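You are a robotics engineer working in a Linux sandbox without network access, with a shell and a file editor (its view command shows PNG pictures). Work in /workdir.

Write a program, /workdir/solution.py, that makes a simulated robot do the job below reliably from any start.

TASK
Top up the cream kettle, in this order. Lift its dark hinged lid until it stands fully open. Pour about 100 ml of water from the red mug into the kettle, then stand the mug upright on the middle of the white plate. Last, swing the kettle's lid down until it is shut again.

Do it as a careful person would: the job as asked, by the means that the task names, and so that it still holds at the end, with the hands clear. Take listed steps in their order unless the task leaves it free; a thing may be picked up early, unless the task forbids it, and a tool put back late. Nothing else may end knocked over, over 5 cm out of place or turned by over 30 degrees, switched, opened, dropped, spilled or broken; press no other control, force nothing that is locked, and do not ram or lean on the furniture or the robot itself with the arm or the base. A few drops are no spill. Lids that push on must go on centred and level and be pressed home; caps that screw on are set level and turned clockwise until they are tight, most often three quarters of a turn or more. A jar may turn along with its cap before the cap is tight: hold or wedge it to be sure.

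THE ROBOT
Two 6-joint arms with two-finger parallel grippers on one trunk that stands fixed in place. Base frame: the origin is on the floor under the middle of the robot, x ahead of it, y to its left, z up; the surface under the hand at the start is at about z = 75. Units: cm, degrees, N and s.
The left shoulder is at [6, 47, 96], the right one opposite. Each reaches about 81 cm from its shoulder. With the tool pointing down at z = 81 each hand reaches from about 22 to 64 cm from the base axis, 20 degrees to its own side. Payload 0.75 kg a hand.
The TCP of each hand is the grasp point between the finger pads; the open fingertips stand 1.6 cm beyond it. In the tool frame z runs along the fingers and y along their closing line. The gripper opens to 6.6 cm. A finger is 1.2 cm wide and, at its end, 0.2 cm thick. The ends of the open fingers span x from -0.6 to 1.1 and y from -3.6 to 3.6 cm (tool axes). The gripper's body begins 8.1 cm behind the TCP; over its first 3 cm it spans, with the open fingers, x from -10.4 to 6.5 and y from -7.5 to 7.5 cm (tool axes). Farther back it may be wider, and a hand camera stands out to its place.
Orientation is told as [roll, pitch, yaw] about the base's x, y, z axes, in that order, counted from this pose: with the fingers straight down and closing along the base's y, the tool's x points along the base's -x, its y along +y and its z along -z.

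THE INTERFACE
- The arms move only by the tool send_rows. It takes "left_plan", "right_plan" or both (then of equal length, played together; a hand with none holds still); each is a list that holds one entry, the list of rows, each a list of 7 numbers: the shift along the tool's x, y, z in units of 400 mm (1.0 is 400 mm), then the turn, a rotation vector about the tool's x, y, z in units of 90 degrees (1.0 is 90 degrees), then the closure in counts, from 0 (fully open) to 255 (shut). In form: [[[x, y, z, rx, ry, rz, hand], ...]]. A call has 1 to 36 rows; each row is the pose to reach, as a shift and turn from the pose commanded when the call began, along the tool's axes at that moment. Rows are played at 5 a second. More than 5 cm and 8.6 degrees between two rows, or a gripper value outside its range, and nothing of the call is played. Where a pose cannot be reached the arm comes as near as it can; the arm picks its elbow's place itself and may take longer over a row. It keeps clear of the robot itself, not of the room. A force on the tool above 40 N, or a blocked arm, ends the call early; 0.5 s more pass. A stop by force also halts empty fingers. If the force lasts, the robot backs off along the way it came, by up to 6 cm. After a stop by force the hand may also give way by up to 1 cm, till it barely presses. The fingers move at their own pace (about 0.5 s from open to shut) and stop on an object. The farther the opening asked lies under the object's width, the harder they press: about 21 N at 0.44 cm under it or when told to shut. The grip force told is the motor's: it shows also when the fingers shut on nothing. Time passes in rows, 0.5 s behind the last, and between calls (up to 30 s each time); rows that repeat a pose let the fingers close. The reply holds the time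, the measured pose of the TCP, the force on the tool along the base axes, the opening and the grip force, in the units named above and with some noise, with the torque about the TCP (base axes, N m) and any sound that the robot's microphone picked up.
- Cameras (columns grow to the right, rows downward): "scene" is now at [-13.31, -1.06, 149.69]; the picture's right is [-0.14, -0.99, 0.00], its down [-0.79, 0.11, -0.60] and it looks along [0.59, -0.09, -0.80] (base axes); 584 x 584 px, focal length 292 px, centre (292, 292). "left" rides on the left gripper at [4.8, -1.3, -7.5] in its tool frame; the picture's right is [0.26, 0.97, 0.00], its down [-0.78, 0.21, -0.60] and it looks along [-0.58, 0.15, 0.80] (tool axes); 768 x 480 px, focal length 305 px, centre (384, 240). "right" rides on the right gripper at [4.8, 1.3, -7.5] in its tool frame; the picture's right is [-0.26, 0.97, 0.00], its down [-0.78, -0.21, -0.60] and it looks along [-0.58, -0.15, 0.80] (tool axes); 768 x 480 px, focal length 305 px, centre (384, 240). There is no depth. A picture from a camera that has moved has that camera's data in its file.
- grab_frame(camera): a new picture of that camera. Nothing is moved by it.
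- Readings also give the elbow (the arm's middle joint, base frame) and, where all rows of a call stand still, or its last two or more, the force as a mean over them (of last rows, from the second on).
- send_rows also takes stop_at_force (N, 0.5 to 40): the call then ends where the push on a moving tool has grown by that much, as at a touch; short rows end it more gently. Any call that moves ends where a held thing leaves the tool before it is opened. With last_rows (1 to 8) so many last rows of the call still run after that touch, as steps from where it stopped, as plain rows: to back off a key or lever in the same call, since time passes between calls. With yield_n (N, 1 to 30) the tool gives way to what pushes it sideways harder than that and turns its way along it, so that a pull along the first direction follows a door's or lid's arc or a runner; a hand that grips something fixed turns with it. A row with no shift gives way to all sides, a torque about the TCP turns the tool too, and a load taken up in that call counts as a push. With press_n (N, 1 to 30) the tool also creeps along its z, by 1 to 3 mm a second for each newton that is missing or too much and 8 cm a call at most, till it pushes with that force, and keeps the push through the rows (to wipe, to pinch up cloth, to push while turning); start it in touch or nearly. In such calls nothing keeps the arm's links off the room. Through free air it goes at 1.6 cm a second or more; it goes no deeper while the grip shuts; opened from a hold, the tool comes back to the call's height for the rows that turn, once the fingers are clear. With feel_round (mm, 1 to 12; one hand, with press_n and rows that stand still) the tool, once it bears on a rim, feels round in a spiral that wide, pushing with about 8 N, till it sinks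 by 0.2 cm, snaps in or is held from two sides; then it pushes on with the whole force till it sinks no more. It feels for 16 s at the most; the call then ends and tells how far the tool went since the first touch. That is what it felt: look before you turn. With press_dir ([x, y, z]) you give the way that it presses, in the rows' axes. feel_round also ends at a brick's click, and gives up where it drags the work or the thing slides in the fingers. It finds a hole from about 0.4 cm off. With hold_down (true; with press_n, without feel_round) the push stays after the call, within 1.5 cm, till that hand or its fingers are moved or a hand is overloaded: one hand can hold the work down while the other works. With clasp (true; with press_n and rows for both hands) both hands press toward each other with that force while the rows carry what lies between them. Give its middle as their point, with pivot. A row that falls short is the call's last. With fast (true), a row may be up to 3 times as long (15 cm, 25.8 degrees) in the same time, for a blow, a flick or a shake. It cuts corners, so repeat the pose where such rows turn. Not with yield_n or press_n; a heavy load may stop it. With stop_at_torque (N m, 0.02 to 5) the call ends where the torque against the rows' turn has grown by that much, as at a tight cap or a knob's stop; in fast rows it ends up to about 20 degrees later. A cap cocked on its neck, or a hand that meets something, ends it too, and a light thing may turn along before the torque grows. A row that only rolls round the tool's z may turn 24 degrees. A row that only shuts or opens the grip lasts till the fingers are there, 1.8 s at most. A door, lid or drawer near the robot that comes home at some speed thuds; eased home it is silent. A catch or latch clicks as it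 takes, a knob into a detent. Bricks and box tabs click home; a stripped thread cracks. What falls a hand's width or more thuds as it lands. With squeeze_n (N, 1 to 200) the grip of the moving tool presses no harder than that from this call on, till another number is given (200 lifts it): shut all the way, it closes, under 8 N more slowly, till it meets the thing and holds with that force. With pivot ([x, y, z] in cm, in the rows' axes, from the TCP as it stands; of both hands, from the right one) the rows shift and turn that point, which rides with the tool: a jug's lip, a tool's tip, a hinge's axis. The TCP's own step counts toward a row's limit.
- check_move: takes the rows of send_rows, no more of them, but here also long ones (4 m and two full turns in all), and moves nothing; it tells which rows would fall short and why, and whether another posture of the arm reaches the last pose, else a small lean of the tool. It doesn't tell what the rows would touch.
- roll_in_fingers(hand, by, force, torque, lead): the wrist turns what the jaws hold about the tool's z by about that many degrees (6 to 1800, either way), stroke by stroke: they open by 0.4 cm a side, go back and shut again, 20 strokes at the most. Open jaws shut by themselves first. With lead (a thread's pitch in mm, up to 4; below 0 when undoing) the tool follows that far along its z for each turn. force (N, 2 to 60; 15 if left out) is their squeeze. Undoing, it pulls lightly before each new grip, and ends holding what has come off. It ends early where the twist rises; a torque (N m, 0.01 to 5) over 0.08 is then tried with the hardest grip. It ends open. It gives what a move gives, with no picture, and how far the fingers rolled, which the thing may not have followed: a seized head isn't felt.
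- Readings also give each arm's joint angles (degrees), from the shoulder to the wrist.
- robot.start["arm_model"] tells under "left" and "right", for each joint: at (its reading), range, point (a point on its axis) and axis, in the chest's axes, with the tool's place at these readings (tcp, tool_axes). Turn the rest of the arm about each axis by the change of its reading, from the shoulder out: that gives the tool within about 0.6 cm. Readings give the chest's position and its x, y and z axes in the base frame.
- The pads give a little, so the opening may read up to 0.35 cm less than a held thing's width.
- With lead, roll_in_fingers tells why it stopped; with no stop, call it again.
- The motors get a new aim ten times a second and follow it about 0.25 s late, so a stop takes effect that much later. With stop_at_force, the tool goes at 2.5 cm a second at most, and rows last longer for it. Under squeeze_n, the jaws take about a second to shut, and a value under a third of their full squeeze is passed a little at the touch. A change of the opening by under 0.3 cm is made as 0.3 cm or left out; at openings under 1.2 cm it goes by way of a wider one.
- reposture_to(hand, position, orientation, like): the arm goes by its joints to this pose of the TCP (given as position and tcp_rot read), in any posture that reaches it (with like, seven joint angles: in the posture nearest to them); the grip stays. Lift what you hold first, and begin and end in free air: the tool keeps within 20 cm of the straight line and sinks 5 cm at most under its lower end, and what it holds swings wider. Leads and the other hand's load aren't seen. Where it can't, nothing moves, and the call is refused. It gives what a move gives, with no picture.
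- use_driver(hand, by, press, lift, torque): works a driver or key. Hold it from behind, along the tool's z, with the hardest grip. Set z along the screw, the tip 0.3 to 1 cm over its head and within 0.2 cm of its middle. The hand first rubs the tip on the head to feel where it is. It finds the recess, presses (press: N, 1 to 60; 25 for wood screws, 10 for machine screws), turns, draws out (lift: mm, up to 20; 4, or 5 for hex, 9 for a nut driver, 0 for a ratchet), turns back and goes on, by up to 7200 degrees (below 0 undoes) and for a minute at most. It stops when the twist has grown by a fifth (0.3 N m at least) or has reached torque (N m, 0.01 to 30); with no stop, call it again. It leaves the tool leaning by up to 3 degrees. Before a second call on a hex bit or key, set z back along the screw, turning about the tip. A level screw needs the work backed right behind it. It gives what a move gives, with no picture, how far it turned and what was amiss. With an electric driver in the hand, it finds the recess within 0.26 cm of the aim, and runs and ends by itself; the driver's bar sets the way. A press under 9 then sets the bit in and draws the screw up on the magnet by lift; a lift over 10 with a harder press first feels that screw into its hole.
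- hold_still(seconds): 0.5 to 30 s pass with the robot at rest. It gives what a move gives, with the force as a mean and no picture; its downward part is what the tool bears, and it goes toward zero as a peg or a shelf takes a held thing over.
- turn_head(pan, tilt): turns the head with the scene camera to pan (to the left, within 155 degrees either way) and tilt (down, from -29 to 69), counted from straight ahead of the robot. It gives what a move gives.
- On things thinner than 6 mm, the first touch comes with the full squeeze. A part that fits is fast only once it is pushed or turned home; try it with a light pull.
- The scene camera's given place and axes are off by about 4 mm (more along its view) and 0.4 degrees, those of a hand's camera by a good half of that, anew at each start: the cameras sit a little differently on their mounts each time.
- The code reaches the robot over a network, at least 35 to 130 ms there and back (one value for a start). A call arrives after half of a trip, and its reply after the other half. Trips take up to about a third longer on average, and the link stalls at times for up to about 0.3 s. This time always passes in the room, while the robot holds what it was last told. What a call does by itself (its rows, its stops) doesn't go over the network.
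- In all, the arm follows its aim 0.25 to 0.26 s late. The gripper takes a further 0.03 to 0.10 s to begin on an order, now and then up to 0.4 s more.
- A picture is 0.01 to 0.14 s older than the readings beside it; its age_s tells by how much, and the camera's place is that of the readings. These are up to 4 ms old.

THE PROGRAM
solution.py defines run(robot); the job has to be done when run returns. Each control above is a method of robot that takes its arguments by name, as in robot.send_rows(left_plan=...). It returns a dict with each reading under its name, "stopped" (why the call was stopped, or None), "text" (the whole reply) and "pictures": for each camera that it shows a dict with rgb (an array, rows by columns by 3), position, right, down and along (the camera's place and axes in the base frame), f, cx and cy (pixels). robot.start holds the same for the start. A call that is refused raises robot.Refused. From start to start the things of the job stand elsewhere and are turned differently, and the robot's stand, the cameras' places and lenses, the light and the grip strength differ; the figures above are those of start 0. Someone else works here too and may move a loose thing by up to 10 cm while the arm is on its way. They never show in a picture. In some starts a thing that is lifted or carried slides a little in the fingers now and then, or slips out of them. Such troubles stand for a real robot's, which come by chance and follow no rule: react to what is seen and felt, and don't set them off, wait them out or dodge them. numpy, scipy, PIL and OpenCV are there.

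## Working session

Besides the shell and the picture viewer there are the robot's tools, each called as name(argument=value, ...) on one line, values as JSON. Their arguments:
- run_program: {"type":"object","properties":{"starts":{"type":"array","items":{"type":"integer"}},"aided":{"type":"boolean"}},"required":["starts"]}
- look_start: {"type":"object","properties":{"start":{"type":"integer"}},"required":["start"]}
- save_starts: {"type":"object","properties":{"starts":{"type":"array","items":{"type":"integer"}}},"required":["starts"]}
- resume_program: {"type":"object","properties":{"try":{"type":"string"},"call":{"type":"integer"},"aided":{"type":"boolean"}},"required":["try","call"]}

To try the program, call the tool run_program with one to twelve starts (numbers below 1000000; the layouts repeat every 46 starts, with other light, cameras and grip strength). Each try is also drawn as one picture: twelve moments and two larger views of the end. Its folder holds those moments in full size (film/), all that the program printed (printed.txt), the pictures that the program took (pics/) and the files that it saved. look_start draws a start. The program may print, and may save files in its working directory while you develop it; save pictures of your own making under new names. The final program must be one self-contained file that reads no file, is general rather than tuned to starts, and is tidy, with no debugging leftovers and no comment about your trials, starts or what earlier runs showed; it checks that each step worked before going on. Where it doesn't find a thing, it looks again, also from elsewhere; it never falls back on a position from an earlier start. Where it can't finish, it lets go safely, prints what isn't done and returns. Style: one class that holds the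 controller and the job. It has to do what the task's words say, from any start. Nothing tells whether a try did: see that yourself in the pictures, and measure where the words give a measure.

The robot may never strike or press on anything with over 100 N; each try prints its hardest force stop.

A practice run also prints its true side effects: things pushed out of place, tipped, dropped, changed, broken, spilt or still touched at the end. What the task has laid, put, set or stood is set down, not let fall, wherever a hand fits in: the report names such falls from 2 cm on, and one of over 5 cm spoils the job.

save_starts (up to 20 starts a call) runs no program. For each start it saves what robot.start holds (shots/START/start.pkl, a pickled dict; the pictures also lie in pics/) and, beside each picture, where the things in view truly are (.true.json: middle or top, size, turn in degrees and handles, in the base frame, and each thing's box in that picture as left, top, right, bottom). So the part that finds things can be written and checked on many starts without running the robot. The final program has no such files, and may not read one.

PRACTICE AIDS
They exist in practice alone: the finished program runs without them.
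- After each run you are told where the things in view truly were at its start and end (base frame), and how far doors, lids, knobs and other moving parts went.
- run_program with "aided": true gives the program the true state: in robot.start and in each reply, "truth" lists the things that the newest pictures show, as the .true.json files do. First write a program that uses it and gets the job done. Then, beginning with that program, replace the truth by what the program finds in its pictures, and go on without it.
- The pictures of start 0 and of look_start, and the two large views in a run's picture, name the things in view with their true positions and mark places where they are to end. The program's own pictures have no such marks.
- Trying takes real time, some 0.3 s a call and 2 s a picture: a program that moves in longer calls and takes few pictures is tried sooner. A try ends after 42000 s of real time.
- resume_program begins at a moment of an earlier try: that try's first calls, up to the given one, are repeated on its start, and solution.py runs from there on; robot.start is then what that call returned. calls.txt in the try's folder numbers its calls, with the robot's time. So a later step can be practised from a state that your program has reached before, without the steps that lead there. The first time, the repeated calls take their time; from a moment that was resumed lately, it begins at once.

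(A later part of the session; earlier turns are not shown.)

```bash
cd /workdir; cat src/c_vision.py
```

```text
# ---------------------------------------------------------------- pictures

def project(view, points):
    """Pixel places (column, row) of points; the middle of the first pixel is (0, 0)."""
    ray = np.asarray(points) - view["position"]
    scale = view["f"] / np.maximum(ray @ view["along"], 0.3)
    return np.stack([view["cx"] - 0.5 + ray @ view["right"] * scale, view["cy"] - 0.5 + ray @ view["down"] * scale], -1)


def sample(image, pixels):
    """Values of a one-channel image at pixel places, NaN outside it."""
    return ndimage.map_coordinates(image, [pixels[..., 1], pixels[..., 0]], order=1, cval=np.nan)


def level_grid(centre, half, cell):
    steps = np.arange(-half, half + cell / 2, cell)
    return centre + steps[:, None, None] * X + steps[None, :, None] * Y


def colour_maps(view):
    """How much of each of the five colours every pixel has, with the wooden table as the reference."""
    rgb = view["rgb"].astype(np.float32)
    table = project(view, level_grid(np.array([50, 0, TABLE_Z]), 40, 1.0)).reshape(-1, 2)
    seen = np.column_stack([sample(rgb[..., k], table) for k in range(3)])
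    wood = seen[seen[:, 0] > 1.25 * seen[:, 2] + 8]
    if len(wood) > 50:
        rgb *= np.array([185, 148, 100], np.float32) / np.median(wood, 0)
    r, g, b = rgb.transpose(2, 0, 1)
    grey = 1 - ramp((r - b) / (r + b + 20), 0.1, 0.22)
    red = ramp((r - g) / (r + g + 20), 0.17, 0.33)
    light = ramp(g, 85, 125)
    return np.stack([(1 - light) * np.maximum(grey, 1 - ramp(r, 50, 90)) * (1 - red), light * grey, red, 1 - red,
                     (1 - grey) * (1 - red) * ramp(r, 50, 90)])


def render(view, points):
    """The indices of a cloud's points that are the nearest in their pixels."""
    pixels = np.rint(project(view, points)).astype(int)
    order = np.argsort(points @ view["along"])
    _, first = np.unique(pixels[order, 0] * 100003 + pixels[order, 1], return_index=True)
    return order[first]


def agreement(view, maps, points, colours):
    """The share of the points (last but one axis) that show their colour."""
    pixels = project(view, points)
    total = sum(np.nan_to_num(sample(maps[c], pixels[..., colours == c, :])).sum(-1) for c in np.unique(colours))
    return total / len(colours)


def outline_steps(view, points):
    """How much lighter each colour channel of a picture gets outward, at the pixels of a cloud's outline."""
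    pixels = np.rint(project(view, points)).astype(int)
    corner = pixels.min(0) - 6
    mask = np.zeros((pixels.max(0) - corner + 7)[::-1], np.uint8)
    mask[pixels[:, 1] - corner[1], pixels[:, 0] - corner[0]] = 1
    mask = cv2.morphologyEx(mask, cv2.MORPH_CLOSE, np.ones((3, 3), np.uint8))
    rows, columns = np.nonzero(mask > cv2.erode(mask, np.ones((3, 3), np.uint8)))
    down, right = np.gradient(ndimage.gaussian_filter(mask.astype(float), 1.5))
    inward = 1.5 * unit(np.column_stack([right[rows, columns], down[rows, columns]]) + 1e-9)
    probes = np.column_stack([columns, rows]) + corner
    return np.nan_to_num(np.log([sample(channel, probes - inward) / sample(channel, probes + inward)
                                 for channel in view["rgb"].astype(np.float32).transpose(2, 0, 1) + 20]))


def match_shape(view, maps, shape, position, yaws):
    """Slides and turns an upright shape near a place till it covers most of its colours.

    Shade looks like a dark part but has no sharp outline, so the outline of the dark parts counts too.
    """
    points, colours = shape

    def slide(start, yaw, half, cell):
        turned = place(turn(Z, yaw), points)
        shown = render(view, start + turned)
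        places = level_grid(start, half, cell).reshape(-1, 3)
        shares = agreement(view, maps, places[:, None] + turned[shown], colours[shown])
        at, dark = places[shares.argmax()], turned[shown[colours[shown] == DARK]]
        sharp = np.sum(ramp(outline_steps(view, at + dark)[0], 0.1, 0.4) - 0.27) if len(dark) else 0
        return {"score": (shares.max() - 0.25) * len(shown) + 4 * sharp, "share": shares.max(), "at": at, "yaw": yaw}

    def best_of(start, some_yaws, half, cell):
        return max((slide(start, yaw, half, cell) for yaw in some_yaws), key=lambda found: found["score"])

    best = best_of(slide(position, yaws[0], 3.0, 0.6)["at"], yaws, 1.0, 0.5)
    if len(yaws) > 1:
        best = best_of(best["at"], best["yaw"] + np.arange(-8, 9, 2), 0.6, 0.2)
    best = slide(best["at"], best["yaw"], 0.5, 0.1)
    pose = upright(best["at"], best["yaw"])
    outlined = ramp(np.abs(outline_steps(view, place(pose, points))).max(0), 0.08, 0.25).mean()
    return {"pose": pose, "quality": best["share"] * outlined}


def likely_places(view, maps, shape, height, ring, count):
    """Places on the table where the picture shows the round part of a shape and little of its colour beside it."""
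    points, colours = shape
    places = level_grid(np.array([50, 0, TABLE_Z + height]), 62, 1.0)[25:92]
    middle = places[33, 62]
    shown = render(view, middle + points)
    shown = shown[np.hypot(points[shown, 0], points[shown, 1]) < ring - 1.5]
    shown = shown[::len(shown) // 150 + 1]
    score = np.min([agreement(view, maps, places[:, :, None] + points[part], colours[part])
                    for part in (shown[colours[shown] == c] for c in np.unique(colours[shown]))], 0)
    around = circle(ring, count=24)
    score -= 0.5 * agreement(view, maps, places[:, :, None] + around, np.full(24, colours[shown].min()))
    peaks = np.argwhere(score == ndimage.maximum_filter(score, 9))
    return [places[i, j] for i, j in sorted(peaks, key=lambda ij: -score[ij[0], ij[1]])[:count]]


def find_shape(view, maps, shape, height, ring, yaws):
    """The best match for an upright shape anywhere on the table."""
    matches = [match_shape(view, maps, shape, position, yaws) for position in likely_places(view, maps, shape, height, ring, 8)]
    return max(matches, key=lambda match: match["quality"])


def find_things(view):
    """The matches for those of the kettle, the mug and the plate that a picture of the head camera shows."""
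    maps, all_round = colour_maps(view), range(0, 360, 10)
    kettle = find_shape(view, maps, kettle_shape(0.22, 0.0), KETTLE_HEIGHT, 9.5, all_round)
    mug = find_shape(view, maps, mug_shape(0.18), MUG_HEIGHT, 6.5, all_round)
    maps[PALE, silhouette(view, place(mug["pose"], mug_shape(1.0)[0]), 1)] = 0.8
    plate = find_shape(view, maps, plate_shape(0.22), PLATE_HEIGHT, 11.6, [0])
    if length((spot(mug["pose"]) - spot(plate["pose"]))[:2]) < PLATE_R:
        ray = view["position"] - spot(mug["pose"])
        mug["pose"] = shift(ray, PLATE_WELL / ray[2]) @ mug["pose"]
    return {name: match for name, match, least in (("kettle", kettle, 0.4), ("mug", mug, 0.4), ("plate", plate, 0.5))
            if match["quality"] > least}


def silhouette(view, points, margin):
    """The pixels that a convex cloud covers."""
    mask = np.zeros(view["rgb"].shape[:2], np.uint8)
    cv2.fillConvexPoly(mask, cv2.convexHull(project(view, points).astype(np.int32)), 1)
    return cv2.dilate(mask, np.ones((2 * margin + 1,) * 2, np.uint8)) > 0


def finger_mask(view, tool, opening):
    """Where a hand camera sees its own fingers."""
    fingers = [finger_shape(side, opening, 0.6) for side in (-1, 1)]
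    return np.any([silhouette(view, place(tool, finger[(finger[:, 2] > back) & (finger[:, 2] < front)]), 10)
                   for finger in fingers for back, front in ((-4.3, 2), (-7, -4.1))], 0)


def brightness(view):
    """A picture in which the lid is dark against the kettle and the table."""
    image = np.log(view["rgb"].astype(np.float32) + 15) @ np.float32([1.3, 0, -0.75])
    return np.where(view["hidden"], np.nan, cv2.GaussianBlur(image, (0, 0), 0.8))


def warmth(view):
    """A picture in which white glaze is dark against the mug's red and the table."""
    image = np.log(view["rgb"].astype(np.float32) + 15) @ np.float32([1.2, -0.6, -0.6])
    return np.where(view["hidden"], np.nan, cv2.GaussianBlur(image, (0, 0), 0.8))


def edge(points, sign=1.0):
    """An edge along points that run anticlockwise from above; sign 1: the feature grows outward, 0: either way."""
    return np.column_stack([points, unit(np.gradient(points, axis=0)), np.full(len(points), sign)])


def search_edges(view, feature, edges, pose, reach, scales):
    """Moves a level outline over the picture, by scales nearer and farther too; gives the poses that meet most edges."""
    cell, half, span = 0.15, 80, int(reach / 0.15)
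    plan = sample(feature, project(view, level_grid(spot(pose), (span + half) * cell, cell)))
    slopes = [np.nan_to_num(s) for s in np.gradient(cv2.GaussianBlur(plan, (0, 0), 1.2))]
    slopes = [s - cv2.GaussianBlur(s, (0, 0), 3.0) for s in slopes]
    slopes = [np.float32(s / (np.hypot(*slopes) + 0.025)) for s in slopes]
    points = place(attitude(pose), edges[:, :3])
    outward = np.cross(place(attitude(pose), edges[:, 3:6]), Z) * edges[:, 6:]
    scores = np.zeros((len(scales), 2 * span + 1, 2 * span + 1))
    for score, scale in zip(scores, scales):
        for slope, part in zip(slopes, outward.T):
            kernel = np.zeros((2 * half + 1,) * 2, np.float32)
            np.add.at(kernel, tuple((np.rint(points[:, :2] * scale / cell).astype(int) + half).T), part)
            score += cv2.filter2D(slope, -1, kernel)[half:-half, half:-half]
    peaks = np.argwhere(scores == ndimage.maximum_filter(scores, (5, 7, 7)))
    poses = []
    for layer, *cells in peaks[np.argsort(-scores[tuple(peaks.T)])[:5]]:
        seen = spot(pose) + np.r_[(np.array(cells) - span) * cell, 0]
        poses.append(shift(view["position"] + (seen - view["position"]) / scales[layer]) @ attitude(pose))
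    return poses


def fit_edges(view, feature, edges, pose, leeway, widths=(0.6, 0.35, 0.2, 0.12)):
    """Draws a pose onto the picture's edges, searching ever narrower bands.

    leeway tells how freely it may shift and turn. Returns the pose and the share of the edges in view that were met.
    """
    def posed(change):
        return pose @ shift(change[:3]) @ twist(change[3:])

    def misses(change):
        return ((project(view, place(posed(change), edges[:, :3])) - found) * normals).sum(1)

    def residuals(change):
        miss = misses(change) / (band / 5)
        return np.r_[weight * np.sign(miss) * band / 5 * np.sqrt(np.log1p(miss ** 2)), 3 * change / leeway]

    change = np.zeros(6)
    for width in widths:
        now = posed(change)
        pixels = project(view, place(now, edges[:, :3]))
        along = unit(project(view, place(now, edges[:, :3] + 0.01 * edges[:, 3:6])) - pixels)
        normals = np.column_stack([-along[:, 1], along[:, 0]])
        band = max(3.0, width * view["f"] / length(spot(now) - view["position"]))
        steps = np.arange(-band, band + 0.01, 0.25)
        probes = pixels[:, None] + steps[:, None] * normals[:, None]
        rise = np.nan_to_num(sample(feature, probes + normals[:, None]) - sample(feature, probes - normals[:, None]))
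        rise = ndimage.gaussian_filter(rise, (0.6, 1.5))
        rise = np.where(edges[:, 6:] == 0, np.abs(rise), rise * edges[:, 6:])
        found = pixels + steps[rise.argmax(1), None] * normals
        weight = ramp(rise.max(1), 0.025, 0.08)
        change = optimize.least_squares(residuals, change, max_nfev=25).x
    in_view = max(np.isfinite(sample(feature, pixels)).sum(), 0.3 * len(edges))
    return posed(change), np.sum(weight * (np.abs(misses(change)) < max(1.5, band / 3))) / in_view


def best_fit(fits):
    return max(fits, key=lambda fit: fit[1])


def handle_turn(view, mug):
    """How far the mug's handle is turned from where its pose has it; a hidden handle counts as not turned."""
    points = mug_shape(0.5)[0]
    body = silhouette(view, place(mug, points[points[:, 0] <= MUG_R]), 4)
    red, green = view["rgb"].astype(np.float32).transpose(2, 0, 1)[:2]
    evidence = np.where(body | view["hidden"], 0, ramp((red - green) / (red + green + 20), 0.13, 0.26) - 0.4)
    turns = np.arange(-180, 180, 3.0)
    scores = np.nan_to_num(sample(evidence, project(view, place(mug @ turn(Z, turns), points[points[:, 0] > 5])))).mean(1)
    return turns[np.argmax(ndimage.gaussian_filter1d(scores, 1, mode="wrap") - np.sqrt(np.abs(turns)) / 80)]


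def water_depth(view, mug):
    """How far under the rim the far inner wall of a standing mug turns from warm white to the water's blue."""
    depths = np.arange(1.0, MUG_DEPTH + 0.6, 0.02)
    far_side = bearing(-spot(invert(mug) @ view["pose"]))
    wall = MUG_INNER_R * heading(far_side + np.arange(-45, 45)) - depths[:, None, None] * Z
    tint = sample(np.log(view["rgb"] + 8.0) @ [1, -0.5, -0.5], project(view, place(mug, wall)))
    change = ndimage.gaussian_filter1d(np.nan_to_num(tint), 5, 0, order=1, mode="nearest")
    change -= ndimage.gaussian_filter1d(change, 20, 0, mode="nearest")
    return depths[np.median(ndimage.uniform_filter1d(change, 10, 1), 1).argmin()]


def bare_share(view, maps, points):
    """The share of the points (last but one axis) at which a picture shows the bare table."""
    return agreement(view, maps, points, np.full(points.shape[-2], WOOD))


def lid_edges(eye, angle):
    """The lowered lid's edges as they show from a place in the kettle's frame."""
    sides = np.vstack([edge(circle(LID_R, 0.3, start, start + 110, 50)) for start in (22, -132)])
    sides[np.sum((eye - sides[:, :3])[:, :2] * sides[:, :2], 1) > 0, 2] = 0
    sides[:, :3] = place(lid_pose(angle), sides[:, :3])
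    cut = place(lid_pose(angle), polyline([(LID_CUT_X, 3.6, 0.4), (LID_CUT_X, -3.6, 0.4)], 0.2))
    front = np.vstack([edge(with_spout(circle(MOUTH_R, 0, 148, 214, 36))), edge(cut, 0)])
    edges = np.vstack([sides, front[eye[0] - front[:, 0] < 0.9 * eye[2]]])
    return edges[length(np.cross(KNOB - eye, unit(edges[:, :3] - eye))) > KNOB_R]


def mug_edges(eye):
    """The mug's rim and, as they show from a place beside it in its frame, its flanks and foot."""
    if length(eye[:2]) < MUG_R + 0.8:
        return MUG_RIM
    half = np.degrees(np.arccos(MUG_R / length(eye[:2])))
    foot = circle(MUG_R, 0.4 - MUG_HEIGHT, bearing(eye) - half, bearing(eye) + half)
    return np.vstack([MUG_RIM, edge(polyline([foot[0] + 8 * Z, *foot, foot[-1] + 8 * Z], 0.5), -1)])


def fit_hold(view, tool, mug_in_tool):
    """The held mug's pose in the tool's frame, however far it has slid, and how credible that is."""
    image = warmth(view)

    def refine(mug, widths):
        edges = mug_edges(spot(invert(tool @ mug) @ view["pose"]))
        edges = np.column_stack([place(mug, edges[:, :3]), place(attitude(mug), edges[:, 3:6]), edges[:, 6]])
        moved, share = fit_edges(view, image, edges, tool, IN_HAND, widths)
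        mug = invert(tool) @ moved @ mug
        return mug, share - ramp(length(twist_of(mug @ invert(mug_in_tool))), 12, 100)

    best = refine(mug_in_tool, (0.35, 0.18, 0.1))
    for down, aside in itertools.product((0, 1.5, 3, -1), (0, 1, -1)):
        if best[1] < 0.8:
            rough = refine(shift(np.array([aside, 0, down])) @ mug_in_tool, (1.2, 0.7, 0.35))[0]
            best = best_fit([best, refine(rough, (0.35, 0.18, 0.1))])
    return best


def mouth_is_open(view, kettle):
    """Whether the kettle's far rim shows as a thin pale line over its black inner wall; a lowered lid hides both."""
    blue = np.where(view["hidden"], np.nan, np.log(view["rgb"][..., 2] + 15.0))
    outward = circle(1, 0, -130, 130)
    outward = outward[outward @ spot(invert(kettle) @ view["pose"]) < 1]
    across = sample(blue, project(view, place(kettle, np.arange(4.4, 7.0, 0.05)[:, None, None] * outward)))
    inner, rim, outer = across[:-18], across[9:-9], across[18:]
    line = np.nan_to_num(ramp(rim - inner, 0.6, 1.0) * ramp(rim - outer, 0, 0.15)).max(0)
    return np.sum(line[np.isfinite(rim).all(0)] - 0.5) > 0


MUG_RIM, PLATE_RIM = edge(circle(MUG_GLAZE_R)), edge(circle(PLATE_R))
MOUTH_RIM = edge(with_spout(circle(MOUTH_R, 0, 20, 340)))
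LOOSE, STANDING, IN_HAND = np.array([[9, 9, 9, 6, 6, 10], [9, 9, 0.3, 0.7, 0.7, 10], [1, 0.15, 1, 8, 30, 10]])
```

```bash
cd /workdir; cat src/d_plan.py
```

```text
# ---------------------------------------------------------------- grips and paths

PAD, FINGERTIP = np.array([0.2, 0, 0.7]), np.array([0.2, 0, 1.6])
RIM_DEPTH = 2.1
TOO_COSTLY = 25.0
BACK = shift(Z, -4.5)  # in the tool's frame
OVER_RIM = shift(Z, 7.5)  # in the mug's frame
OUT_OF_SPOUT = shift(np.array([-2.1, 0, 2.8]))  # in the kettle's frame
PRY_OPENING, KNOB_OPENING, FORK_OPENING, RIM_OPENING = 2.0, 4.6, 5.6, 3.2


def path_strain(hand, paths):
    """The worst strain along each path; a path on which a joint would have to go the other way round is ruled out."""
    jumps = np.abs(np.diff(joints_of(hand, paths), axis=-2)).max((-1, -2))
    return np.where(jumps < 100, strain(hand, paths).max(-1), np.inf)


def cheapest(costs, further_cost):
    """The index and total of the cheapest choice; further costs are worked out only while they can matter."""
    best = 0, np.inf
    for index in np.argsort(costs):
        if costs[index] >= min(best[1], TOO_COSTLY):
            break
        best = min(best, (index, costs[index] + further_cost(index)), key=lambda choice: choice[1])
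    return best


def knob_grip(lid_angle, swivel, lean_shut, lean_open):
    """The tool on the lid's knob, in the kettle's frame; the knob may pivot between the pads as the lid rises."""
    lean = lean_shut + (lean_open - lean_shut) * ramp(lid_angle, 0, LID_OPEN)
    return lid_pose(lid_angle) @ shift(KNOB) @ turn(Z, swivel) @ DOWN @ turn(Y, lean) @ shift(-PAD)


def plan_knob(hand, kettle):
    """The cost of swinging the lid by its knob, and the best (swivel, lean_shut, lean_open) for it."""
    leans = range(-50, 51, 10)
    grips = combinations(range(0, 360, 10), leans, leans)
    paths = kettle @ knob_grip(np.linspace(0, LID_OPEN + 6, 8), *grips[..., None])
    paths = np.concatenate([paths[:, :1] @ BACK, paths, paths[:, -1:] @ BACK], 1)
    pivoting = np.abs(grips[2] - grips[1])
    costs = path_strain(hand, paths) + (pivoting / 45) ** 2 + ((grips[1] - 10) / 45) ** 2 + (grips[2] / 55) ** 4
    room, body = cKDTree(place(kettle, kettle_shape(0.7)[0])), hand_shape(2.0)
    index, cost = cheapest(costs, lambda i: crowding(hand, paths[i], room, body, 4.0).max())
    return cost, grips[:, index]


def pry_path(swivel, side, lean):
    """The fingertips between the kettle's rim and the lid's knob, in the kettle's frame, set to spread the two apart.

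    They enter, bear on the rim, then lever ever more about it. Fingers that lean far over lie across the rim, so they
    come in higher, spread more level and have to be pressed down on it.
    """
    lying, rim = ramp(np.abs(lean), 30, 55), shift(X, -MOUTH_R)
    grip = (shift(KNOB) @ turn(Z, swivel) @ shift(X, -2.6 - 0.2 * lying) @ shift(Z, -1.6) @ turn(Y, 142 + 11 * lying)
            @ turn(Z, 90 * side) @ turn(Y, lean) @ shift(X, -PAD[0]) @ shift(Z, 0.3 * lying - 0.85))
    levered = [rim @ turn(Y, -7 * lying - angle) @ invert(rim) @ grip for angle in range(0, 26, 5)]
    return np.stack([shift(Z, 0.55 * lying) @ grip, shift(Z, -0.4 * lying) @ grip, *levered], -3)


def plan_pry(hand, kettle):
    """The cost of prying the lid off its catch, and the best path for it."""
    swivel, side, lean = combinations(range(-32, 33, 4), (-1, 1), range(-45, 81, 5))
    paths = pry_path(swivel, side, lean)
    costs = path_strain(hand, kettle @ np.concatenate([OUT_OF_SPOUT @ paths[:, :1], paths[:, :3]], 1))
    costs += (swivel / 13) ** 2 + (lean / 45) ** 2
    room, body = cKDTree(place(kettle, kettle_shape(0.7)[0])), hand_shape(2.0)
    index, cost = cheapest(costs, lambda i: crowding(hand, kettle @ paths[i, 0], room, body, 2.5))
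    return cost, paths[index]


def plan_press(hand, kettle):
    """The cost of setting the shut fingertips on the lid beside its knob, and the best pose for it."""
    beside, swivel, lean = combinations((-2.4, 2.4), range(0, 360, 15), range(-50, 51, 10))
    touches = shift(np.array([-3.0, 0, 1.0])) @ shift(Y, beside) @ turn(Z, swivel) @ DOWN @ turn(Y, lean) @ shift(-FINGERTIP)
    paths = kettle @ np.stack([touches @ BACK, touches], 1)
    costs = (path_strain(hand, paths) + (lean / 30) ** 2 + ramp(joints_of(hand, paths[:, 1])[:, 2], 90, 50)
             + crowding(hand, paths[:, 1], cKDTree(place(kettle, KNOB[None])), hand_shape(1.0, 0), 2.0))
    return costs.min(), touches[costs.argmin()]


def fork_path(shutting, side, lean_shut, lean_open, flatter):
    """The open fingers astride the lid's front edge, in the kettle's frame: the lower one goes in at the spout.

    Each stage gives the lid's angle, the lower fingertip's x and z in the lid's frame, and the fingers' slope. To
    shut the lid the fork sits deeper, so that the upper finger draws it over. For a kettle that is hard to reach, the
    hand leans sideways or slopes less.
    """
    gap = [(LID_AJAR, -8.5, 4.3, 55), (LID_AJAR, -5.4, 0.4, 55), (LID_AJAR, -3.7, -1.2, 55), (14, -2.2, -1.5, 50)]
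    if shutting:
        stages = (gap + [(45, -1.6, -0.5, 50), (LID_OPEN, 1.0, -0.9, 55), (LID_OPEN, -6.5, -2.2, 55)])[::-1]
    else:
        stages = gap + [(45, -1.6, 0, 42), (LID_OPEN + 2, -2.0, 0, 35), (LID_OPEN, -5.0, -3.5, 35)]
    angle, x, z, slope = ndimage.zoom(np.array(stages, float), ((6 * len(stages) - 5) / len(stages), 1), order=1).T
    tips = spot(lid_pose(angle) @ shift(X, x) @ shift(Z, z))
    raised = ramp(angle, 14, LID_OPEN)
    return (shift(tips) @ turn(Y, 90 + slope - flatter * raised) @ shift(np.array([-FORK_OPENING / 2, 0, 0])) @ turn(Z, 90 * side)
            @ turn(Y, lean_shut + (lean_open - lean_shut) * raised) @ shift(-FINGERTIP))


def plan_fork(hand, kettle, shutting):
    """The cost of swinging the lid with the open fingers, and the best path for it."""
    ways = combinations((-1, 1), range(-15, 16, 5), range(-45, 46, 15), (0, 4, 8))
    paths = np.array([fork_path(shutting, *way) for way in ways.T])
    costs = path_strain(hand, kettle @ paths) + 2.5 + (ways[1] / 8) ** 2 + (ways[2] / 40) ** 2 + (ways[3] / 8) ** 2
    return costs.min(), paths[costs.argmin()]


def rim_grip(azimuth, side, lean):
    """The tool pinching the mug's wall, in the mug's frame; a positive lean brings the camera over the mug."""
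    return (turn(Z, azimuth) @ shift(np.array([(MUG_R + MUG_INNER_R) / 2, 0, -RIM_DEPTH])) @ turn(Z, 90 * side)
            @ DOWN @ turn(Y, lean) @ shift(X, -PAD[0]))


def rim_grips(hand, mug, room):
    """Grips all round a standing mug, and what each costs."""
    azimuth, side, lean = combinations(range(60, 301, 30), (-1, 1), (-28, -14, 0, 12))
    grips = rim_grip(azimuth, side, lean)
    paths = mug @ np.stack([OVER_RIM @ grips, grips], 1)
    return grips, path_strain(hand, paths) + crowding(hand, paths, room, hand_shape(2.0), 4.5).max(1) + (lean / 30) ** 2


def on_edge(mug, toward, tilt):
    """A standing mug tipped toward a heading over the edge of its foot."""
    foot = spot(mug) + MUG_R * heading(toward) - MUG_HEIGHT * Z
    return shift(foot) @ turn(heading(toward + 90), tilt) @ shift(-foot) @ mug


def kept_at(tilt):
    """How much water stays in the mug at a tilt."""
    across = (np.arange(200) - 99.5) / 100 * MUG_INNER_R
    slope = np.radians(tilt)[..., None]
    depths = np.maximum(MUG_DEPTH + BRIM / np.cos(slope) - (MUG_INNER_R + across) * np.tan(slope), 0)
    return ML_PER_CM * np.average(depths, -1, np.sqrt(MUG_INNER_R ** 2 - across ** 2))


def pouring_tilts(volume, keep):
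    """Five tilts: one that is safe for carrying, then from just short of the first water on till keep is left."""
    tilts = np.arange(89.0, -1, -1)
    brimming, last = np.interp([volume, keep], kept_at(tilts), tilts)
    ready = min(brimming - 9, 55)
    return np.r_[ready - 18, np.linspace(ready, last, 4)]


def pouring(hand, kettle, tilts, aim, lip, least_height, drawn_back):
    """The mug tipping toward a heading over the point of its rim at the azimuth lip, which stays over the kettle.

    At the first tilts, before water comes, it keeps back a little and may be drawn toward the shoulder.
    """
    slope, dry = np.radians(np.maximum(tilts, 30)), ramp(tilts, tilts[0] + 17, tilts[0])
    past_middle, off_lid = 0.6 - 3 * dry, np.interp(least_height, [6.5, 12.5], [2, 0.5]) * np.sin(np.radians(aim))
    height = np.maximum((MOUTH_R + past_middle) / np.tan(slope) + 2.4 / np.sin(slope), least_height)
    return (shift(unit(SHOULDERS[hand] - spot(kettle)), drawn_back * dry) @ kettle @ turn(Z, aim) @ shift(X, past_middle)
            @ shift(Y, off_lid) @ shift(Z, height) @ turn(Y, tilts) @ shift(X, -MUG_R) @ turn(Z, -lip))


def plan_pour(hand, kettle, mug, grip, tilts, room):
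    """The cost of pouring from a mug with a grip, and the best (aim, lip, least_height, drawn_back) for it."""
    ways = combinations(range(0, 360, 10), range(75, 286, 15), (3.5, 6.5, 9.5, 12.5, 15.5), (0, 6))
    askew = np.abs(wrap(ways[1] - bearing(-spot(grip))))
    ways, askew = ways[:, askew < 95], askew[askew < 95]
    paths = pouring(hand, kettle, tilts, *ways[..., None]) @ grip
    costs = (path_strain(hand, paths) + (askew / 90) ** 2 + (ways[2] - 3.5) / 4 + ways[3] / 20
             + np.abs(joints_of(hand, paths[:, 0]) - joints_of(hand, mug @ grip)).max(1) / 300)
    body = np.vstack([hand_shape(2.5, 0.5), place(invert(grip), mug_shape(1.6)[0])])
    index, cost = cheapest(costs, lambda i: crowding(hand, paths[i], room, body, 3.0).max())
    return cost, ways[:, index]


def plan_take(hand, kettle, mug, tilts, room):
    """The cost of taking a standing mug and pouring from it, and the best grip for both."""
    grips, costs = rim_grips(hand, mug, room)
    index, cost = cheapest(costs, lambda i: plan_pour(hand, kettle, mug, grips[i], tilts, room)[0])
    return cost, grips[index]


def plan_carry(hand, mug, goal, room):
    """The cost of carrying a standing mug to a goal, and the best grip for it."""
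    grips, costs = rim_grips(hand, mug, room)
    costs += rim_grips(hand, goal, room)[1] + np.abs(joints_of(hand, goal @ grips) - joints_of(hand, mug @ grips)).max(1) / 200
    return costs.min(), grips[costs.argmin()]


def best_plan(plans, purpose):
    """The cheapest of some (cost, ...) plans, without its cost."""
    cost, *plan = min(plans, key=lambda plan: plan[0])
    if cost >= TOO_COSTLY:
        raise RuntimeError(f"no arm reaches well enough to {purpose}")
    return plan


def viewpoints(hand, name, thing, camera_in_tool, room, count):
    """Tool poses from which the hand camera sees a thing well, with the wrist in postures as unlike as can be."""
    slants = (22, 30, 38) if name == "mug" else (10, 25, 40, 55)
    around, slant, distance, roll, higher, aside = combinations(range(0, 360, 20), slants, (16, 19, 24), range(0, 360, 30),
                                                                (0, 10, 20), (-22, 0, 22))
    cameras = (thing @ turn(Z, around) @ turn(Y, slant) @ shift(Z, distance) @ DOWN @ turn(Z, roll)
               @ turn(Y, aside) @ turn(X, -higher))
    tools = cameras @ invert(camera_in_tool)
    sight_lines = np.linspace(spot(cameras), spot(thing), 14)[:-3]
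    costs = (strain(hand, tools) + np.abs(distance - 19) / 7 + np.abs(higher - 10) / 16 + np.abs(aside) / 35
             + ramp(slant, 40, 70) + unease(ramp(room.query(sight_lines, distance_upper_bound=3)[0].min(0), 0.8, 2)))
    if name == "kettle":  # from over the handle, the knob hides the spout
        costs += 0.5 * ramp(slant * np.cos(np.radians(around)), 20, 35)
    for limit in (0.4, 1, 1.6, 2.5, 5):
        good = costs < limit
        good[good] = costs[good] + crowding(hand, tools[good], room, hand_shape(2.5, FULL_OPENING), 6.0) < limit
        if good.sum() > 3 * (count - 1):
            break
    tools = tools[good]
    if len(tools) < count:
        raise RuntimeError(f"the {hand} hand can't get a look")
    postures = joints_of(hand, tools) * [0, 0, 0, 1, 1.5, 0.4]
    chosen = [length(postures - postures.mean(0)).argmin()]
    while len(chosen) < count:
        chosen.append(length(postures[:, None] - postures[chosen]).min(1).argmax())
    return tools[sorted(chosen, key=lambda index: postures[index, 5])]


def fit_offsets(hand, joints, seen_from_tool, guess):
    """The joints' zero errors and the camera's shift that make sightings of a standing thing agree, and the misses."""
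    def sightings(x):
        return tool_of(hand, joints + x[:6]) @ shift(x[6:]) @ seen_from_tool

    def residuals(x):
        poses = sightings(x)
        middle, yaws = spot(poses).mean(0), wrap(yaw_of(poses) - yaw_of(guess))
        return np.r_[(spot(poses) - middle).ravel() / 0.15, (middle - spot(guess)) / [1.0, 1.0, 0.1],
                     np.degrees(poses[:, :2, 2]).ravel() / 3, yaws / 8, x / [2.5, 0.7, 0.7, 4, 2, 2.5, 0.25, 0.25, 0.3]]

    x = optimize.least_squares(residuals, np.zeros(9), loss="soft_l1").x
    return x[:6], x[6:], length(spot(sightings(x)) - np.median(spot(sightings(x)), 0))
```

```bash
cd /workdir; cat src/e_ctrl.py src/g_job.py
```

```text
# ---------------------------------------------------------------- the controller and the job

class KettleJob:
    def __init__(self, robot):
        self.robot = robot
        self.readings = robot.start
        self.offsets = {hand: np.zeros(6) for hand in SHOULDERS}
        self.camera_shift = {hand: np.zeros(3) for hand in SHOULDERS}
        self.calibrated = set()
        self.commanded = {hand: self.joints(hand) for hand in SHOULDERS}
        self.aimed = {hand: self.tool(hand) for hand in SHOULDERS}
        self.opening = {hand: FULL_OPENING for hand in SHOULDERS}
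        self.worker = None  # the hand that is out over the table
        self.way_out = None  # while its fingers are at a thing: the opening and the pose that free them
        self.mug_in_tool = None  # while it holds the mug
        self.tipping = None  # while it tips the mug: the mug's path
        self.overloaded = False  # whether the mug has proved too much for an outstretched arm
        self.things, self.overview = {}, None
        self.lid_angle, self.clicked = 0.0, False
        self.first_volume, self.has_poured = None, False
        self.rng = np.random.default_rng(0)

    # ------------------------------------------------------------ moving

    def joints(self, hand):
        """The joint angles that go with the tool's pose as the motors read it."""
        roll, pitch, yaw = self.readings[hand + "_tcp_rot"]
        return joints_of(hand, upright(self.readings[hand + "_position"], yaw) @ turn(Y, pitch) @ turn(X, roll) @ DOWN)

    def tool(self, hand):
        return tool_of(hand, self.joints(hand) + self.offsets[hand])

    def width(self, hand):
        return self.readings[hand + "_gripper_width"]

    def send(self, hand, commands, openings=None):
        steps = invert(tool_of(hand, self.commanded[hand])) @ tool_of(hand, np.array(commands))
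        closure = 255 * ramp(np.full(len(steps), self.opening[hand]) if openings is None else openings, FULL_OPENING, 0)
        rows = np.column_stack([spot(steps) / 40, twist_of(steps) / 90, closure])
        self.readings = self.robot.send_rows(**{hand + "_plan": [rows.tolist()]})
        self.commanded[hand] = commands[-1]
        self.clicked |= "click" in str(self.readings.get("heard"))
        stopped, fell_short = self.readings["stopped"], "out of reach" in self.readings["text"]
        if stopped or fell_short:
            self.commanded[hand], self.aimed[hand] = self.joints(hand), self.tool(hand)
            self.overloaded |= "force" in str(stopped) and self.mug_in_tool is not None
            if not stopped:  # the robot's own aim is unknown then, so it is set anew
                self.readings = self.robot.reposture_to(hand=hand, position=self.readings[hand + "_position"],
                                                        orientation=self.readings[hand + "_tcp_rot"],
                                                        like=self.readings[hand + "_joint angles"])
            raise RuntimeError(f"the {hand} arm was stopped: {stopped or 'out of reach'}")

    def grip(self, hand, opening, gently_to=None, goal=None):
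        """Moves the fingers to an opening by small steps, from gently_to on at once; the hand may go to a goal meanwhile."""
        start, end = min(self.width(hand), FULL_OPENING), opening if gently_to is None else gently_to
        shares = np.linspace(0, 1, int(abs(end - start) / 0.5) + 2)[1:]
        ends = np.array([self.aimed[hand], self.aimed[hand] if goal is None else goal])
        joints = joints_of(hand, resample(ends, [0, 1], np.r_[0, shares, 1, 1, 1]))
        self.opening[hand], self.aimed[hand] = opening, ends[1]
        self.send(hand, self.commanded[hand] + joints[1:] - joints[0], np.r_[start + shares * (end - start), 3 * [opening]])

    def pinch(self, hand, least, most):
        self.grip(hand, 0, most)
        if not least < self.width(hand) < most or self.readings[hand + "_grip_force"] < 10:
            raise RuntimeError(f"the {hand} fingers didn't get a good hold")

    def sag(self, hand, tool):
        stretch = ramp(length((spot(tool @ shift(Z, -12)) - SHOULDERS[hand])[:2]), 31, 57)
        return JOINT_SAG * stretch * (1.0 if self.mug_in_tool is None else 1.4)

    def move(self, hand, poses, pace=1.0, touching=False):
        """Eases the tool along a path, making up for the joints' zero errors, sag and friction.

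        In free air the path starts where the tool is. In touch with something it starts where the tool was last
        aimed, so that the push doesn't build up from move to move. Without a pace, each pose takes one row.
        """
        poses = np.array([self.aimed[hand] if touching else self.tool(hand), *poses])
        before = joints_of(hand, poses[0]) - self.offsets[hand]
        lag = self.commanded[hand] - before - self.sag(hand, poses[0])
        play = np.clip(lag, -JOINT_PLAY, JOINT_PLAY)
        unexplained = np.clip(lag - play, -1.2, 1.2)
        self.aimed[hand] = poses[-1]
        for rows in eased(poses, pace) if pace else [poses[1:]]:
            commands = []
            for row in rows:
                joints = joints_of(hand, row) - self.offsets[hand]
                play = np.clip(play + np.clip(6 * (joints - before), -1.2, 1.2), -JOINT_PLAY, JOINT_PLAY)
                commands.append(joints + self.sag(hand, row) + play + unexplained)
                before = joints
            self.send(hand, commands)

    def settle(self, hand, pose, tolerance, pace=0.4):
        """Moves to a pose and corrects a few times; tells how far off the tool stays."""
        for _ in range(4):
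            self.move(hand, [pose], pace)
            miss = length(spot(self.tool(hand)) - spot(pose))
            if miss < tolerance:
                break
        return miss

    def shape(self, name, gap):
        return kettle_shape(gap, self.lid_angle) if name == "kettle" else mug_shape(gap) if name == "mug" else plate_shape(gap)

    def room(self, *names):
        return cKDTree(np.vstack([place(self.things[name], self.shape(name, 0.8)[0]) for name in names or self.things]))

    def travel(self, hand, goal):
        """Takes a hand to a pose by a clear way, after parking the other one."""
        if self.worker != hand:
            self.park()
        self.worker = hand
        body, room, pace = hand_shape(2.0, max(self.opening[hand], self.width(hand))), self.room(), 1.0
        if self.mug_in_tool is not None:
            body, room, pace = np.vstack([body, place(self.mug_in_tool, mug_shape(1.2)[0])]), self.room("kettle", "plate"), 0.55
        routes = (route(hand, self.tool(hand), goal, room, body, self.rng, self.mug_in_tool, patience)
                  for patience in (200, 350, 600, 1000, 2000, 2000))
        legs = next(filter(None, routes), None)
        if legs is None:
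            raise RuntimeError(f"the {hand} arm has no clear way")
        for leg in legs:
            self.move(hand, leg[1:], pace)

    def stand_aside(self, hand):
        """Draws a raised arm in and swings it about its shoulder, out of the head camera's view of the table."""
        parked = joints_of(hand, parking(hand))
        for moving in ([0, 1, 1, 1, 1, 0], [1, 0, 0, 0, 0, 1]):
            for _ in range(8):
                joints = joints_of(hand, self.tool(hand))
                try:
                    self.move(hand, tool_of(hand, np.linspace(joints, np.where(moving, parked, joints), 20)[1:]))
                    break
                except RuntimeError:  # the friction of an outstretched arm can read as a push
                    continue

    def park(self):
        if self.worker:
            self.travel(self.worker, parking(self.worker))
            self.worker = None

    def reach(self, hand, name, above, grip, opening):
        """Brings the fingers to a grip on a thing by way of a pose above it, with a last look from there."""
        self.opening[hand], planned = FULL_OPENING, self.things[name]
        self.travel(hand, planned @ above)
        if (name == "kettle" and self.lid_angle == LID_OPEN) or not self.locate(hand, name):
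            self.confirm(name)
        if not alike(planned, self.things[name], 2.5, 25):
            raise RuntimeError(f"the {name} has been moved")
        self.grip(hand, opening)
        self.way_out = opening, invert(grip) @ above
        for share, tolerance in ((0.6, 0.3), (0, 0.22)):
            if self.settle(hand, self.things[name] @ shift(spot(above) - spot(grip), share) @ grip, tolerance) > 1.1:
                raise RuntimeError(f"the {hand} fingers don't get to the {name}")

    def let_go(self):
        (opening, step), hand = self.way_out, self.worker
        self.grip(hand, opening)
        self.move(hand, [self.tool(hand) @ step], 0.5)
        self.way_out = None

    # ------------------------------------------------------------ looking

    def picture(self, camera):
        """A new picture; a hand camera's place is corrected by its arm's calibration."""
        view = dict(self.robot.grab_frame(camera=camera)["pictures"][camera])
        keys = "right", "down", "along", "position"
        view["pose"] = np.vstack([np.column_stack([view[key] for key in keys]), [0, 0, 0, 1]])
        if camera in SHOULDERS:
            in_tool = shift(self.camera_shift[camera]) @ invert(tool_of(camera, self.joints(camera))) @ view["pose"]
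            view["pose"] = self.tool(camera) @ in_tool
        view.update(zip(keys, view["pose"][:3].T))
        if camera in SHOULDERS:
            view["hidden"] = finger_mask(view, self.tool(camera), self.width(camera))
        return view

    def survey(self):
        """Finds the things with the head camera, turning the head to look again for any that it misses."""
        self.park()
        found = {}
        pan, tilt = self.robot.start["head pan, tilt"]
        for aside, lower in ((0, 0), (20, -5), (-20, -5), (0, -10)):
            if aside or lower:
                self.readings = self.robot.turn_head(pan=pan + aside, tilt=tilt + lower)
            self.overview = self.picture("scene")
            found = {**find_things(self.overview), **found}
            if len(found) == 3:
                self.things = {name: match["pose"] for name, match in found.items()}
                return
        raise RuntimeError("can't see the " + " or the ".join(sorted({"kettle", "mug", "plate"} - set(found))))

    def confirm(self, name):
        """Makes sure with the head camera that no table has come to light where a thing was."""
        points, colours = self.shape(name, 0.3)
        points = place(self.things[name], points[colours != DARK])
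        points = points[render(self.overview, points)]
        then, now = (bare_share(view, colour_maps(view), points) for view in (self.overview, self.picture("scene")))
        if now > then + 0.08:
            raise RuntimeError(f"the {name} isn't where it was")

    def sighting(self, hand, name, view):
        """A standing thing's pose in a hand camera's picture, or None if it isn't near where it was.

        A picture of the kettle also tells whether its lid is up.
        """
        guess = self.things[name]
        scales, leeway = ([1.0], STANDING) if hand in self.calibrated else (np.arange(0.86, 1.17, 0.025), LOOSE)

        def match(image, edges):
            return best_fit(fit_edges(view, image, edges, rough, leeway)
                            for rough in [guess] + search_edges(view, image, edges, guess, 5.0, scales))

        lid_angle = self.lid_angle
        if name == "kettle":
            lowered = min(self.lid_angle, LID_AJAR)
            fits = {lowered: match(brightness(view), lid_edges(spot(invert(guess) @ view["pose"]), lowered)),
                    LID_OPEN: match(brightness(view), MOUTH_RIM)}
            lid_angle = LID_OPEN if mouth_is_open(view, best_fit(fits.values())[0]) else lowered
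            pose, share = fits[lid_angle]
        else:
            pose, share = match(warmth(view), MUG_RIM if name == "mug" else PLATE_RIM)
        surprise = ramp(length(spot(pose) - spot(guess)), 1.5, 3.5) if hand in self.calibrated else 0
        if share < 0.55 + 0.15 * surprise:
            return None
        self.lid_angle = lid_angle
        return pose

    def locate(self, hand, name):
        """Takes a thing's place from a new picture of a hand camera; returns the picture if it shows the thing."""
        view = self.picture(hand)
        pose = self.sighting(hand, name, view)
        if pose is None:
            return None
        self.things[name] = upright(spot(pose), yaw_of(pose) + (handle_turn(view, pose) if name == "mug" else 0))
        return view

    def visit(self, hand, name, count):
        """Takes a hand's camera to one viewpoint of a thing after another."""
        camera = invert(self.tool(hand)) @ self.picture(hand)["pose"]
        self.opening[hand] = FULL_OPENING
        for pose in viewpoints(hand, name, self.things[name], camera, self.room(), count):
            self.travel(hand, pose)
            yield

    def calibrate(self, hand):
        """Looks at a thing in easy reach in several postures to learn the zero errors of an arm's joints."""
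        if hand in self.calibrated:
            return
        name = "kettle" if hand == "left" else "mug"
        joints, seen = [], []
        for _ in self.visit(hand, name, 6):
            sighting = self.sighting(hand, name, self.picture(hand))
            if sighting is not None:
                joints.append(self.joints(hand))
                seen.append(invert(self.tool(hand)) @ sighting)
        if len(seen) < 5:
            raise RuntimeError(f"the {name} isn't where it was")
        offsets, camera_shift, misses = fit_offsets(hand, np.array(joints), np.array(seen), self.things[name])
        if np.sum(misses < 0.35) < 4:
            raise RuntimeError(f"the looks at the {name} don't agree")
        self.offsets[hand], self.camera_shift[hand] = offsets, camera_shift
        self.calibrated.add(hand)

    def inspect(self, hand, name):
        """Locates a thing from close by, and from other sides if the first look doesn't show it."""
        self.calibrate(hand)
        for count in (1, 3):
            if any(self.locate(hand, name) for _ in self.visit(hand, name, count)):
                return
            self.confirm(name)
        raise RuntimeError(f"the {name} isn't as it should be")

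    def gauge(self, hand):
        """How much water the standing mug holds."""
        self.calibrate(hand)
        views = (self.locate(hand, "mug") for _ in self.visit(hand, "mug", 4))
        depths = [water_depth(view, self.things["mug"]) for view in views if view]
        if len(depths) < 3:
            raise RuntimeError("can't see into the mug")
        return ML_PER_CM * (MUG_DEPTH - np.median(depths))

    # ------------------------------------------------------------ the mug

    def held_mug(self):
        return self.tool(self.worker) @ self.mug_in_tool

    def by_fingertips(self):
        """Whether the mug has slid so far that the fingers may fail to keep it from swinging."""
        return spot(invert(self.mug_in_tool))[2] > 0

    def see_hold(self):
        """Takes from a picture how the mug sits in the fingers now; tells whether that could be seen."""
        if self.width(self.worker) < EMPTY_OPENING:
            raise RuntimeError("the mug has slipped out")
        mug_in_tool, share = fit_hold(self.picture(self.worker), self.tool(self.worker), self.mug_in_tool)
        if share > 0.5:
            self.mug_in_tool = mug_in_tool
        return share > 0.5

    def check_hold(self):
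        """Makes sure that the mug is held well; tells whether it sits as it did."""
        before = self.mug_in_tool
        if not self.see_hold() or self.by_fingertips():
            raise RuntimeError("the mug doesn't sit well in the fingers")
        return alike(before, self.mug_in_tool, 0.7, 6)

    def pick_up(self, hand, grip):
        self.reach(hand, "mug", OVER_RIM @ grip, grip, RIM_OPENING)
        self.pinch(hand, EMPTY_OPENING, 1.6)
        self.mug_in_tool = invert(self.tool(hand)) @ self.things["mug"]
        self.move(hand, [shift(Z, 2.5) @ self.tool(hand)], 0.25)
        self.check_hold()

    def bring_over(self, goal):
        """Carries the mug to just above a pose; held by the fingertips, it is left to hang beneath them."""
        hand, grip, tilts = self.worker, invert(self.mug_in_tool), np.array([0, 10, 20]) * self.by_fingertips()
        tools = shift(Z, 4) @ on_edge(goal, bearing(spot(goal) - spot(goal @ grip)), tilts) @ grip
        costs = strain(hand, tools) + crowding(hand, tools, self.room("kettle", "plate"), hand_shape(2.0), 4.5) - tilts / 10
        self.travel(hand, tools[costs.argmin()])

    def set_down(self, goal):
        """Lowers the mug as it hangs, rights it once its foot bears, and lets go."""
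        self.see_hold()
        grip, held = invert(self.mug_in_tool), self.held_mug()
        touching = on_edge(goal, bearing(held[:3, 2]), tilt_of(held)) @ grip
        self.settle(self.worker, shift(Z, 1.2) @ touching, 0.35, 0.3)
        self.move(self.worker, [shift(Z, -0.4) @ touching, shift(Z, -0.8) @ goal @ grip], 0.15)
        self.things["mug"], self.mug_in_tool = goal, None
        self.way_out = RIM_OPENING, invert(grip) @ OVER_RIM @ grip
        self.let_go()

    def carry(self, goals):
        """The right hand takes the mug to the easiest of some poses."""
        self.inspect("right", "mug")
        room = self.room("kettle", "plate")
        grip, goal = best_plan([(*plan_carry("right", self.things["mug"], goal, room), goal) for goal in goals], "carry the mug")
        self.pick_up("right", grip)
        self.bring_over(goal)
        self.confirm("plate")
        self.set_down(goal)

    def shared_spot(self):
        """A bare place for the mug, as near to both shoulders as there is room."""
        view, maps = self.overview, colour_maps(self.overview)
        maps[WOOD, silhouette(view, place(self.things["mug"], mug_shape(1.0)[0]), 5)] = 1
        places = level_grid(np.array([41, 0, TABLE_Z]), 14, 1.0).reshape(-1, 3)
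        costs = (np.max([length(places - shoulder) for shoulder in SHOULDERS.values()], 0)
                 - 100 * bare_share(view, maps, places[:, None] + lathe([(0, 0), (7.5, 0)], 1.0))
                 - 3 * np.minimum(self.room("kettle", "plate").query(places + 6 * Z)[0], 13))
        return places[costs.argmin()] + MUG_HEIGHT * Z

    def choose_pourer(self, tilts):
        """The hand that pours best; where that helps much, the mug is first set down within easy reach of both."""
        kettle, room, spare = self.things["kettle"], self.room("kettle", "plate"), self.shared_spot()
        stands = [self.things["mug"]] + [upright(spare, yaw) for yaw in (0, 120, 240)]
        options = list(itertools.product(range(len(stands)), SHOULDERS))
        detours = [0] + [1.7 + plan_carry("right", stands[0], stand, room)[0] for stand in stands[1:]]
        stretches = np.array([remoteness(hand, np.array([stands[stand], kettle])).max() for stand, hand in options])
        index, cost = cheapest(np.repeat(detours, len(SHOULDERS)) + (8 if self.overloaded else 2) * stretches,
                               lambda i: plan_take(options[i][1], kettle, stands[options[i][0]], tilts, room)[0])
        stand, hand = best_plan([(cost, *options[index])], "pour")
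        if stand:
            self.carry([stands[stand]])
        return hand

    def tip(self, hand, tilts):
        """Brings the held mug over the kettle and tips it, briskly at first, since a trickle would cling to its wall."""
        kettle, room = self.things["kettle"], self.room("kettle", "plate")
        flowing = np.unique(np.minimum(tilts[1] + np.cumsum([0.6, 1.2] + 8 * [1.8] + 26 * [0.8]), tilts[-1]))
        for _ in range(3):
            way, = best_plan([plan_pour(hand, kettle, self.held_mug(), invert(self.mug_in_tool), tilts, room)], "pour")
            mugs = pouring(hand, kettle, np.r_[np.linspace(*tilts[:2], 9), flowing], *way)
            self.travel(hand, mugs[0] @ invert(self.mug_in_tool))
            if self.check_hold():
                break
        self.confirm("kettle")
        self.tipping = mugs
        self.move(hand, mugs[:9] @ invert(self.mug_in_tool), 0.2)
        self.check_hold()
        self.settle(hand, mugs[8] @ invert(self.mug_in_tool), 0.6, 0.1)
        self.has_poured = True
        self.move(hand, mugs[9:] @ invert(self.mug_in_tool), None, touching=True)
        self.readings = self.robot.hold_still(seconds=5)
        self.see_hold()

    def put_back(self):
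        """Stands the held mug where it was taken; a tipped one is first righted, and may be stood in easier reach."""
        hand, grip = self.worker, invert(self.mug_in_tool)
        if self.tipping is not None:
            passed = np.searchsorted(tilt_of(self.tipping), tilt_of(self.held_mug()) - 1)
            self.move(hand, self.tipping[:max(passed, 1)][::-1] @ grip, 0.35)
            stands = np.array([self.things["mug"], upright(self.shared_spot(), yaw_of(self.things["mug"]))])
            costs = (strain(hand, shift(Z, 4) @ stands @ grip) + 2 * remoteness("right", stands) + [0, 0.7]
                     + crowding(hand, stands @ grip, self.room("kettle", "plate"), hand_shape(2.0), 4.5))
            self.things["mug"], self.tipping = stands[costs.argmin()], None
        if length(spot(self.held_mug()) - spot(self.things["mug"])) > 4:
            self.bring_over(self.things["mug"])
        self.set_down(self.things["mug"])

    def pour(self):
        """Pours by tilt, and tells from the water's level before and after how much has gone."""
        if self.lid_angle != LID_OPEN:
            self.open_lid()
        hand = self.choose_pourer(pouring_tilts(1.5 * POUR_ML, POUR_ML / 2))
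        self.inspect(hand, "kettle")
        if self.lid_angle != LID_OPEN:
            raise RuntimeError("the lid has fallen shut")
        volume, overdo = self.gauge(hand), 0.0
        if not self.has_poured:
            self.first_volume = volume
        keep = max(self.first_volume - POUR_ML, 0)
        for _ in range(3):
            if volume < keep + 12:
                break
            tilts = pouring_tilts(volume, keep - overdo)
            grip, = best_plan([plan_take(hand, self.things["kettle"], self.things["mug"], tilts, self.room("kettle", "plate"))], "pour")
            self.pick_up(hand, grip)
            self.tip(hand, tilts)
            self.put_back()
            volume = self.gauge(hand)
            overdo += min(volume - keep, 20) * 0.7
        print(f"poured about {self.first_volume - volume:.0f} ml")
        if volume > keep + 15:
            raise RuntimeError("too little water has come out")

    def stand_mug_on_plate(self):
        for _ in range(3):
            self.inspect("right", "plate")
            middle = spot(self.things["plate"]) * [1, 1, 0] + (TABLE_Z + PLATE_WELL + MUG_HEIGHT) * Z
            self.carry(upright(np.tile(middle, (6, 1)), yaw_of(self.things["mug"]) + np.arange(0, 360, 60)))
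            self.survey()
            if length((spot(self.things["mug"]) - spot(self.things["plate"]))[:2]) < 2.0:
                return
        raise RuntimeError("the mug is off the plate's middle")

    # ------------------------------------------------------------ the job

    def get_ready(self):
        for hand in SHOULDERS:
            self.stand_aside(hand)
        self.survey()

    def come_clear(self):
        """Stands a held mug back where it was, frees the fingers and parks the hand."""
        if self.mug_in_tool is not None and self.width(self.worker) > EMPTY_OPENING:
            self.put_back()
        self.mug_in_tool = self.tipping = None
        if self.way_out:
            self.let_go()
        self.park()

    def attempt(self, step):
        """Tries a step a few times, with clear hands and a fresh look at the table after each trouble."""
        for again in range(6):
            try:
                if again:
                    self.come_clear()
                    self.survey()
                step()
                return True
            except (RuntimeError, ValueError, self.robot.Refused) as trouble:
                print("trouble:", trouble)
        return False

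    def run(self):
        steps = {"find the things": self.get_ready, "open the lid": self.open_lid, "pour the water": self.pour,
                 "stand the mug on the plate": self.stand_mug_on_plate, "shut the lid": self.shut_lid}
        for done, step in enumerate(steps.values()):
            if not self.attempt(step):
                self.attempt(self.come_clear)
                print("not done:", ", ".join(list(steps)[done:]))
                return
        print("done")


def run(robot):
    KettleJob(robot).run()
```

```bash
cd /workdir; cat src/[a-g]_*.py > solution.py; cp solution.py old/solution_066.py; python -c "import solution" ; python -m pyflakes solution.py 2>&1 | head; ls runs | sed 's/.*start//' | sort -n | uniq | tr '\n' ' '; df -h /workdir | tail -1; du -sh runs
```

```text
python3.13: No module named pyflakes
0 1 2 3 4 6 7 8 9 10 11 12 13 14 16 20 21 22 24 25 27 28 29 31 32 33 34 35 36 37 38 39 40 41 42 43 44 45 46 47 48 49 50 51 52 53 54 56 58 60 61 62 63 64 65 67 68 69 70 72 73 74 75 76 77 78 79 80 82 83 87 92 95 99 102 103 107 113 120 125 133 179 /dev/vda        252G   12G   70G  15% /
8.8G	runs
```

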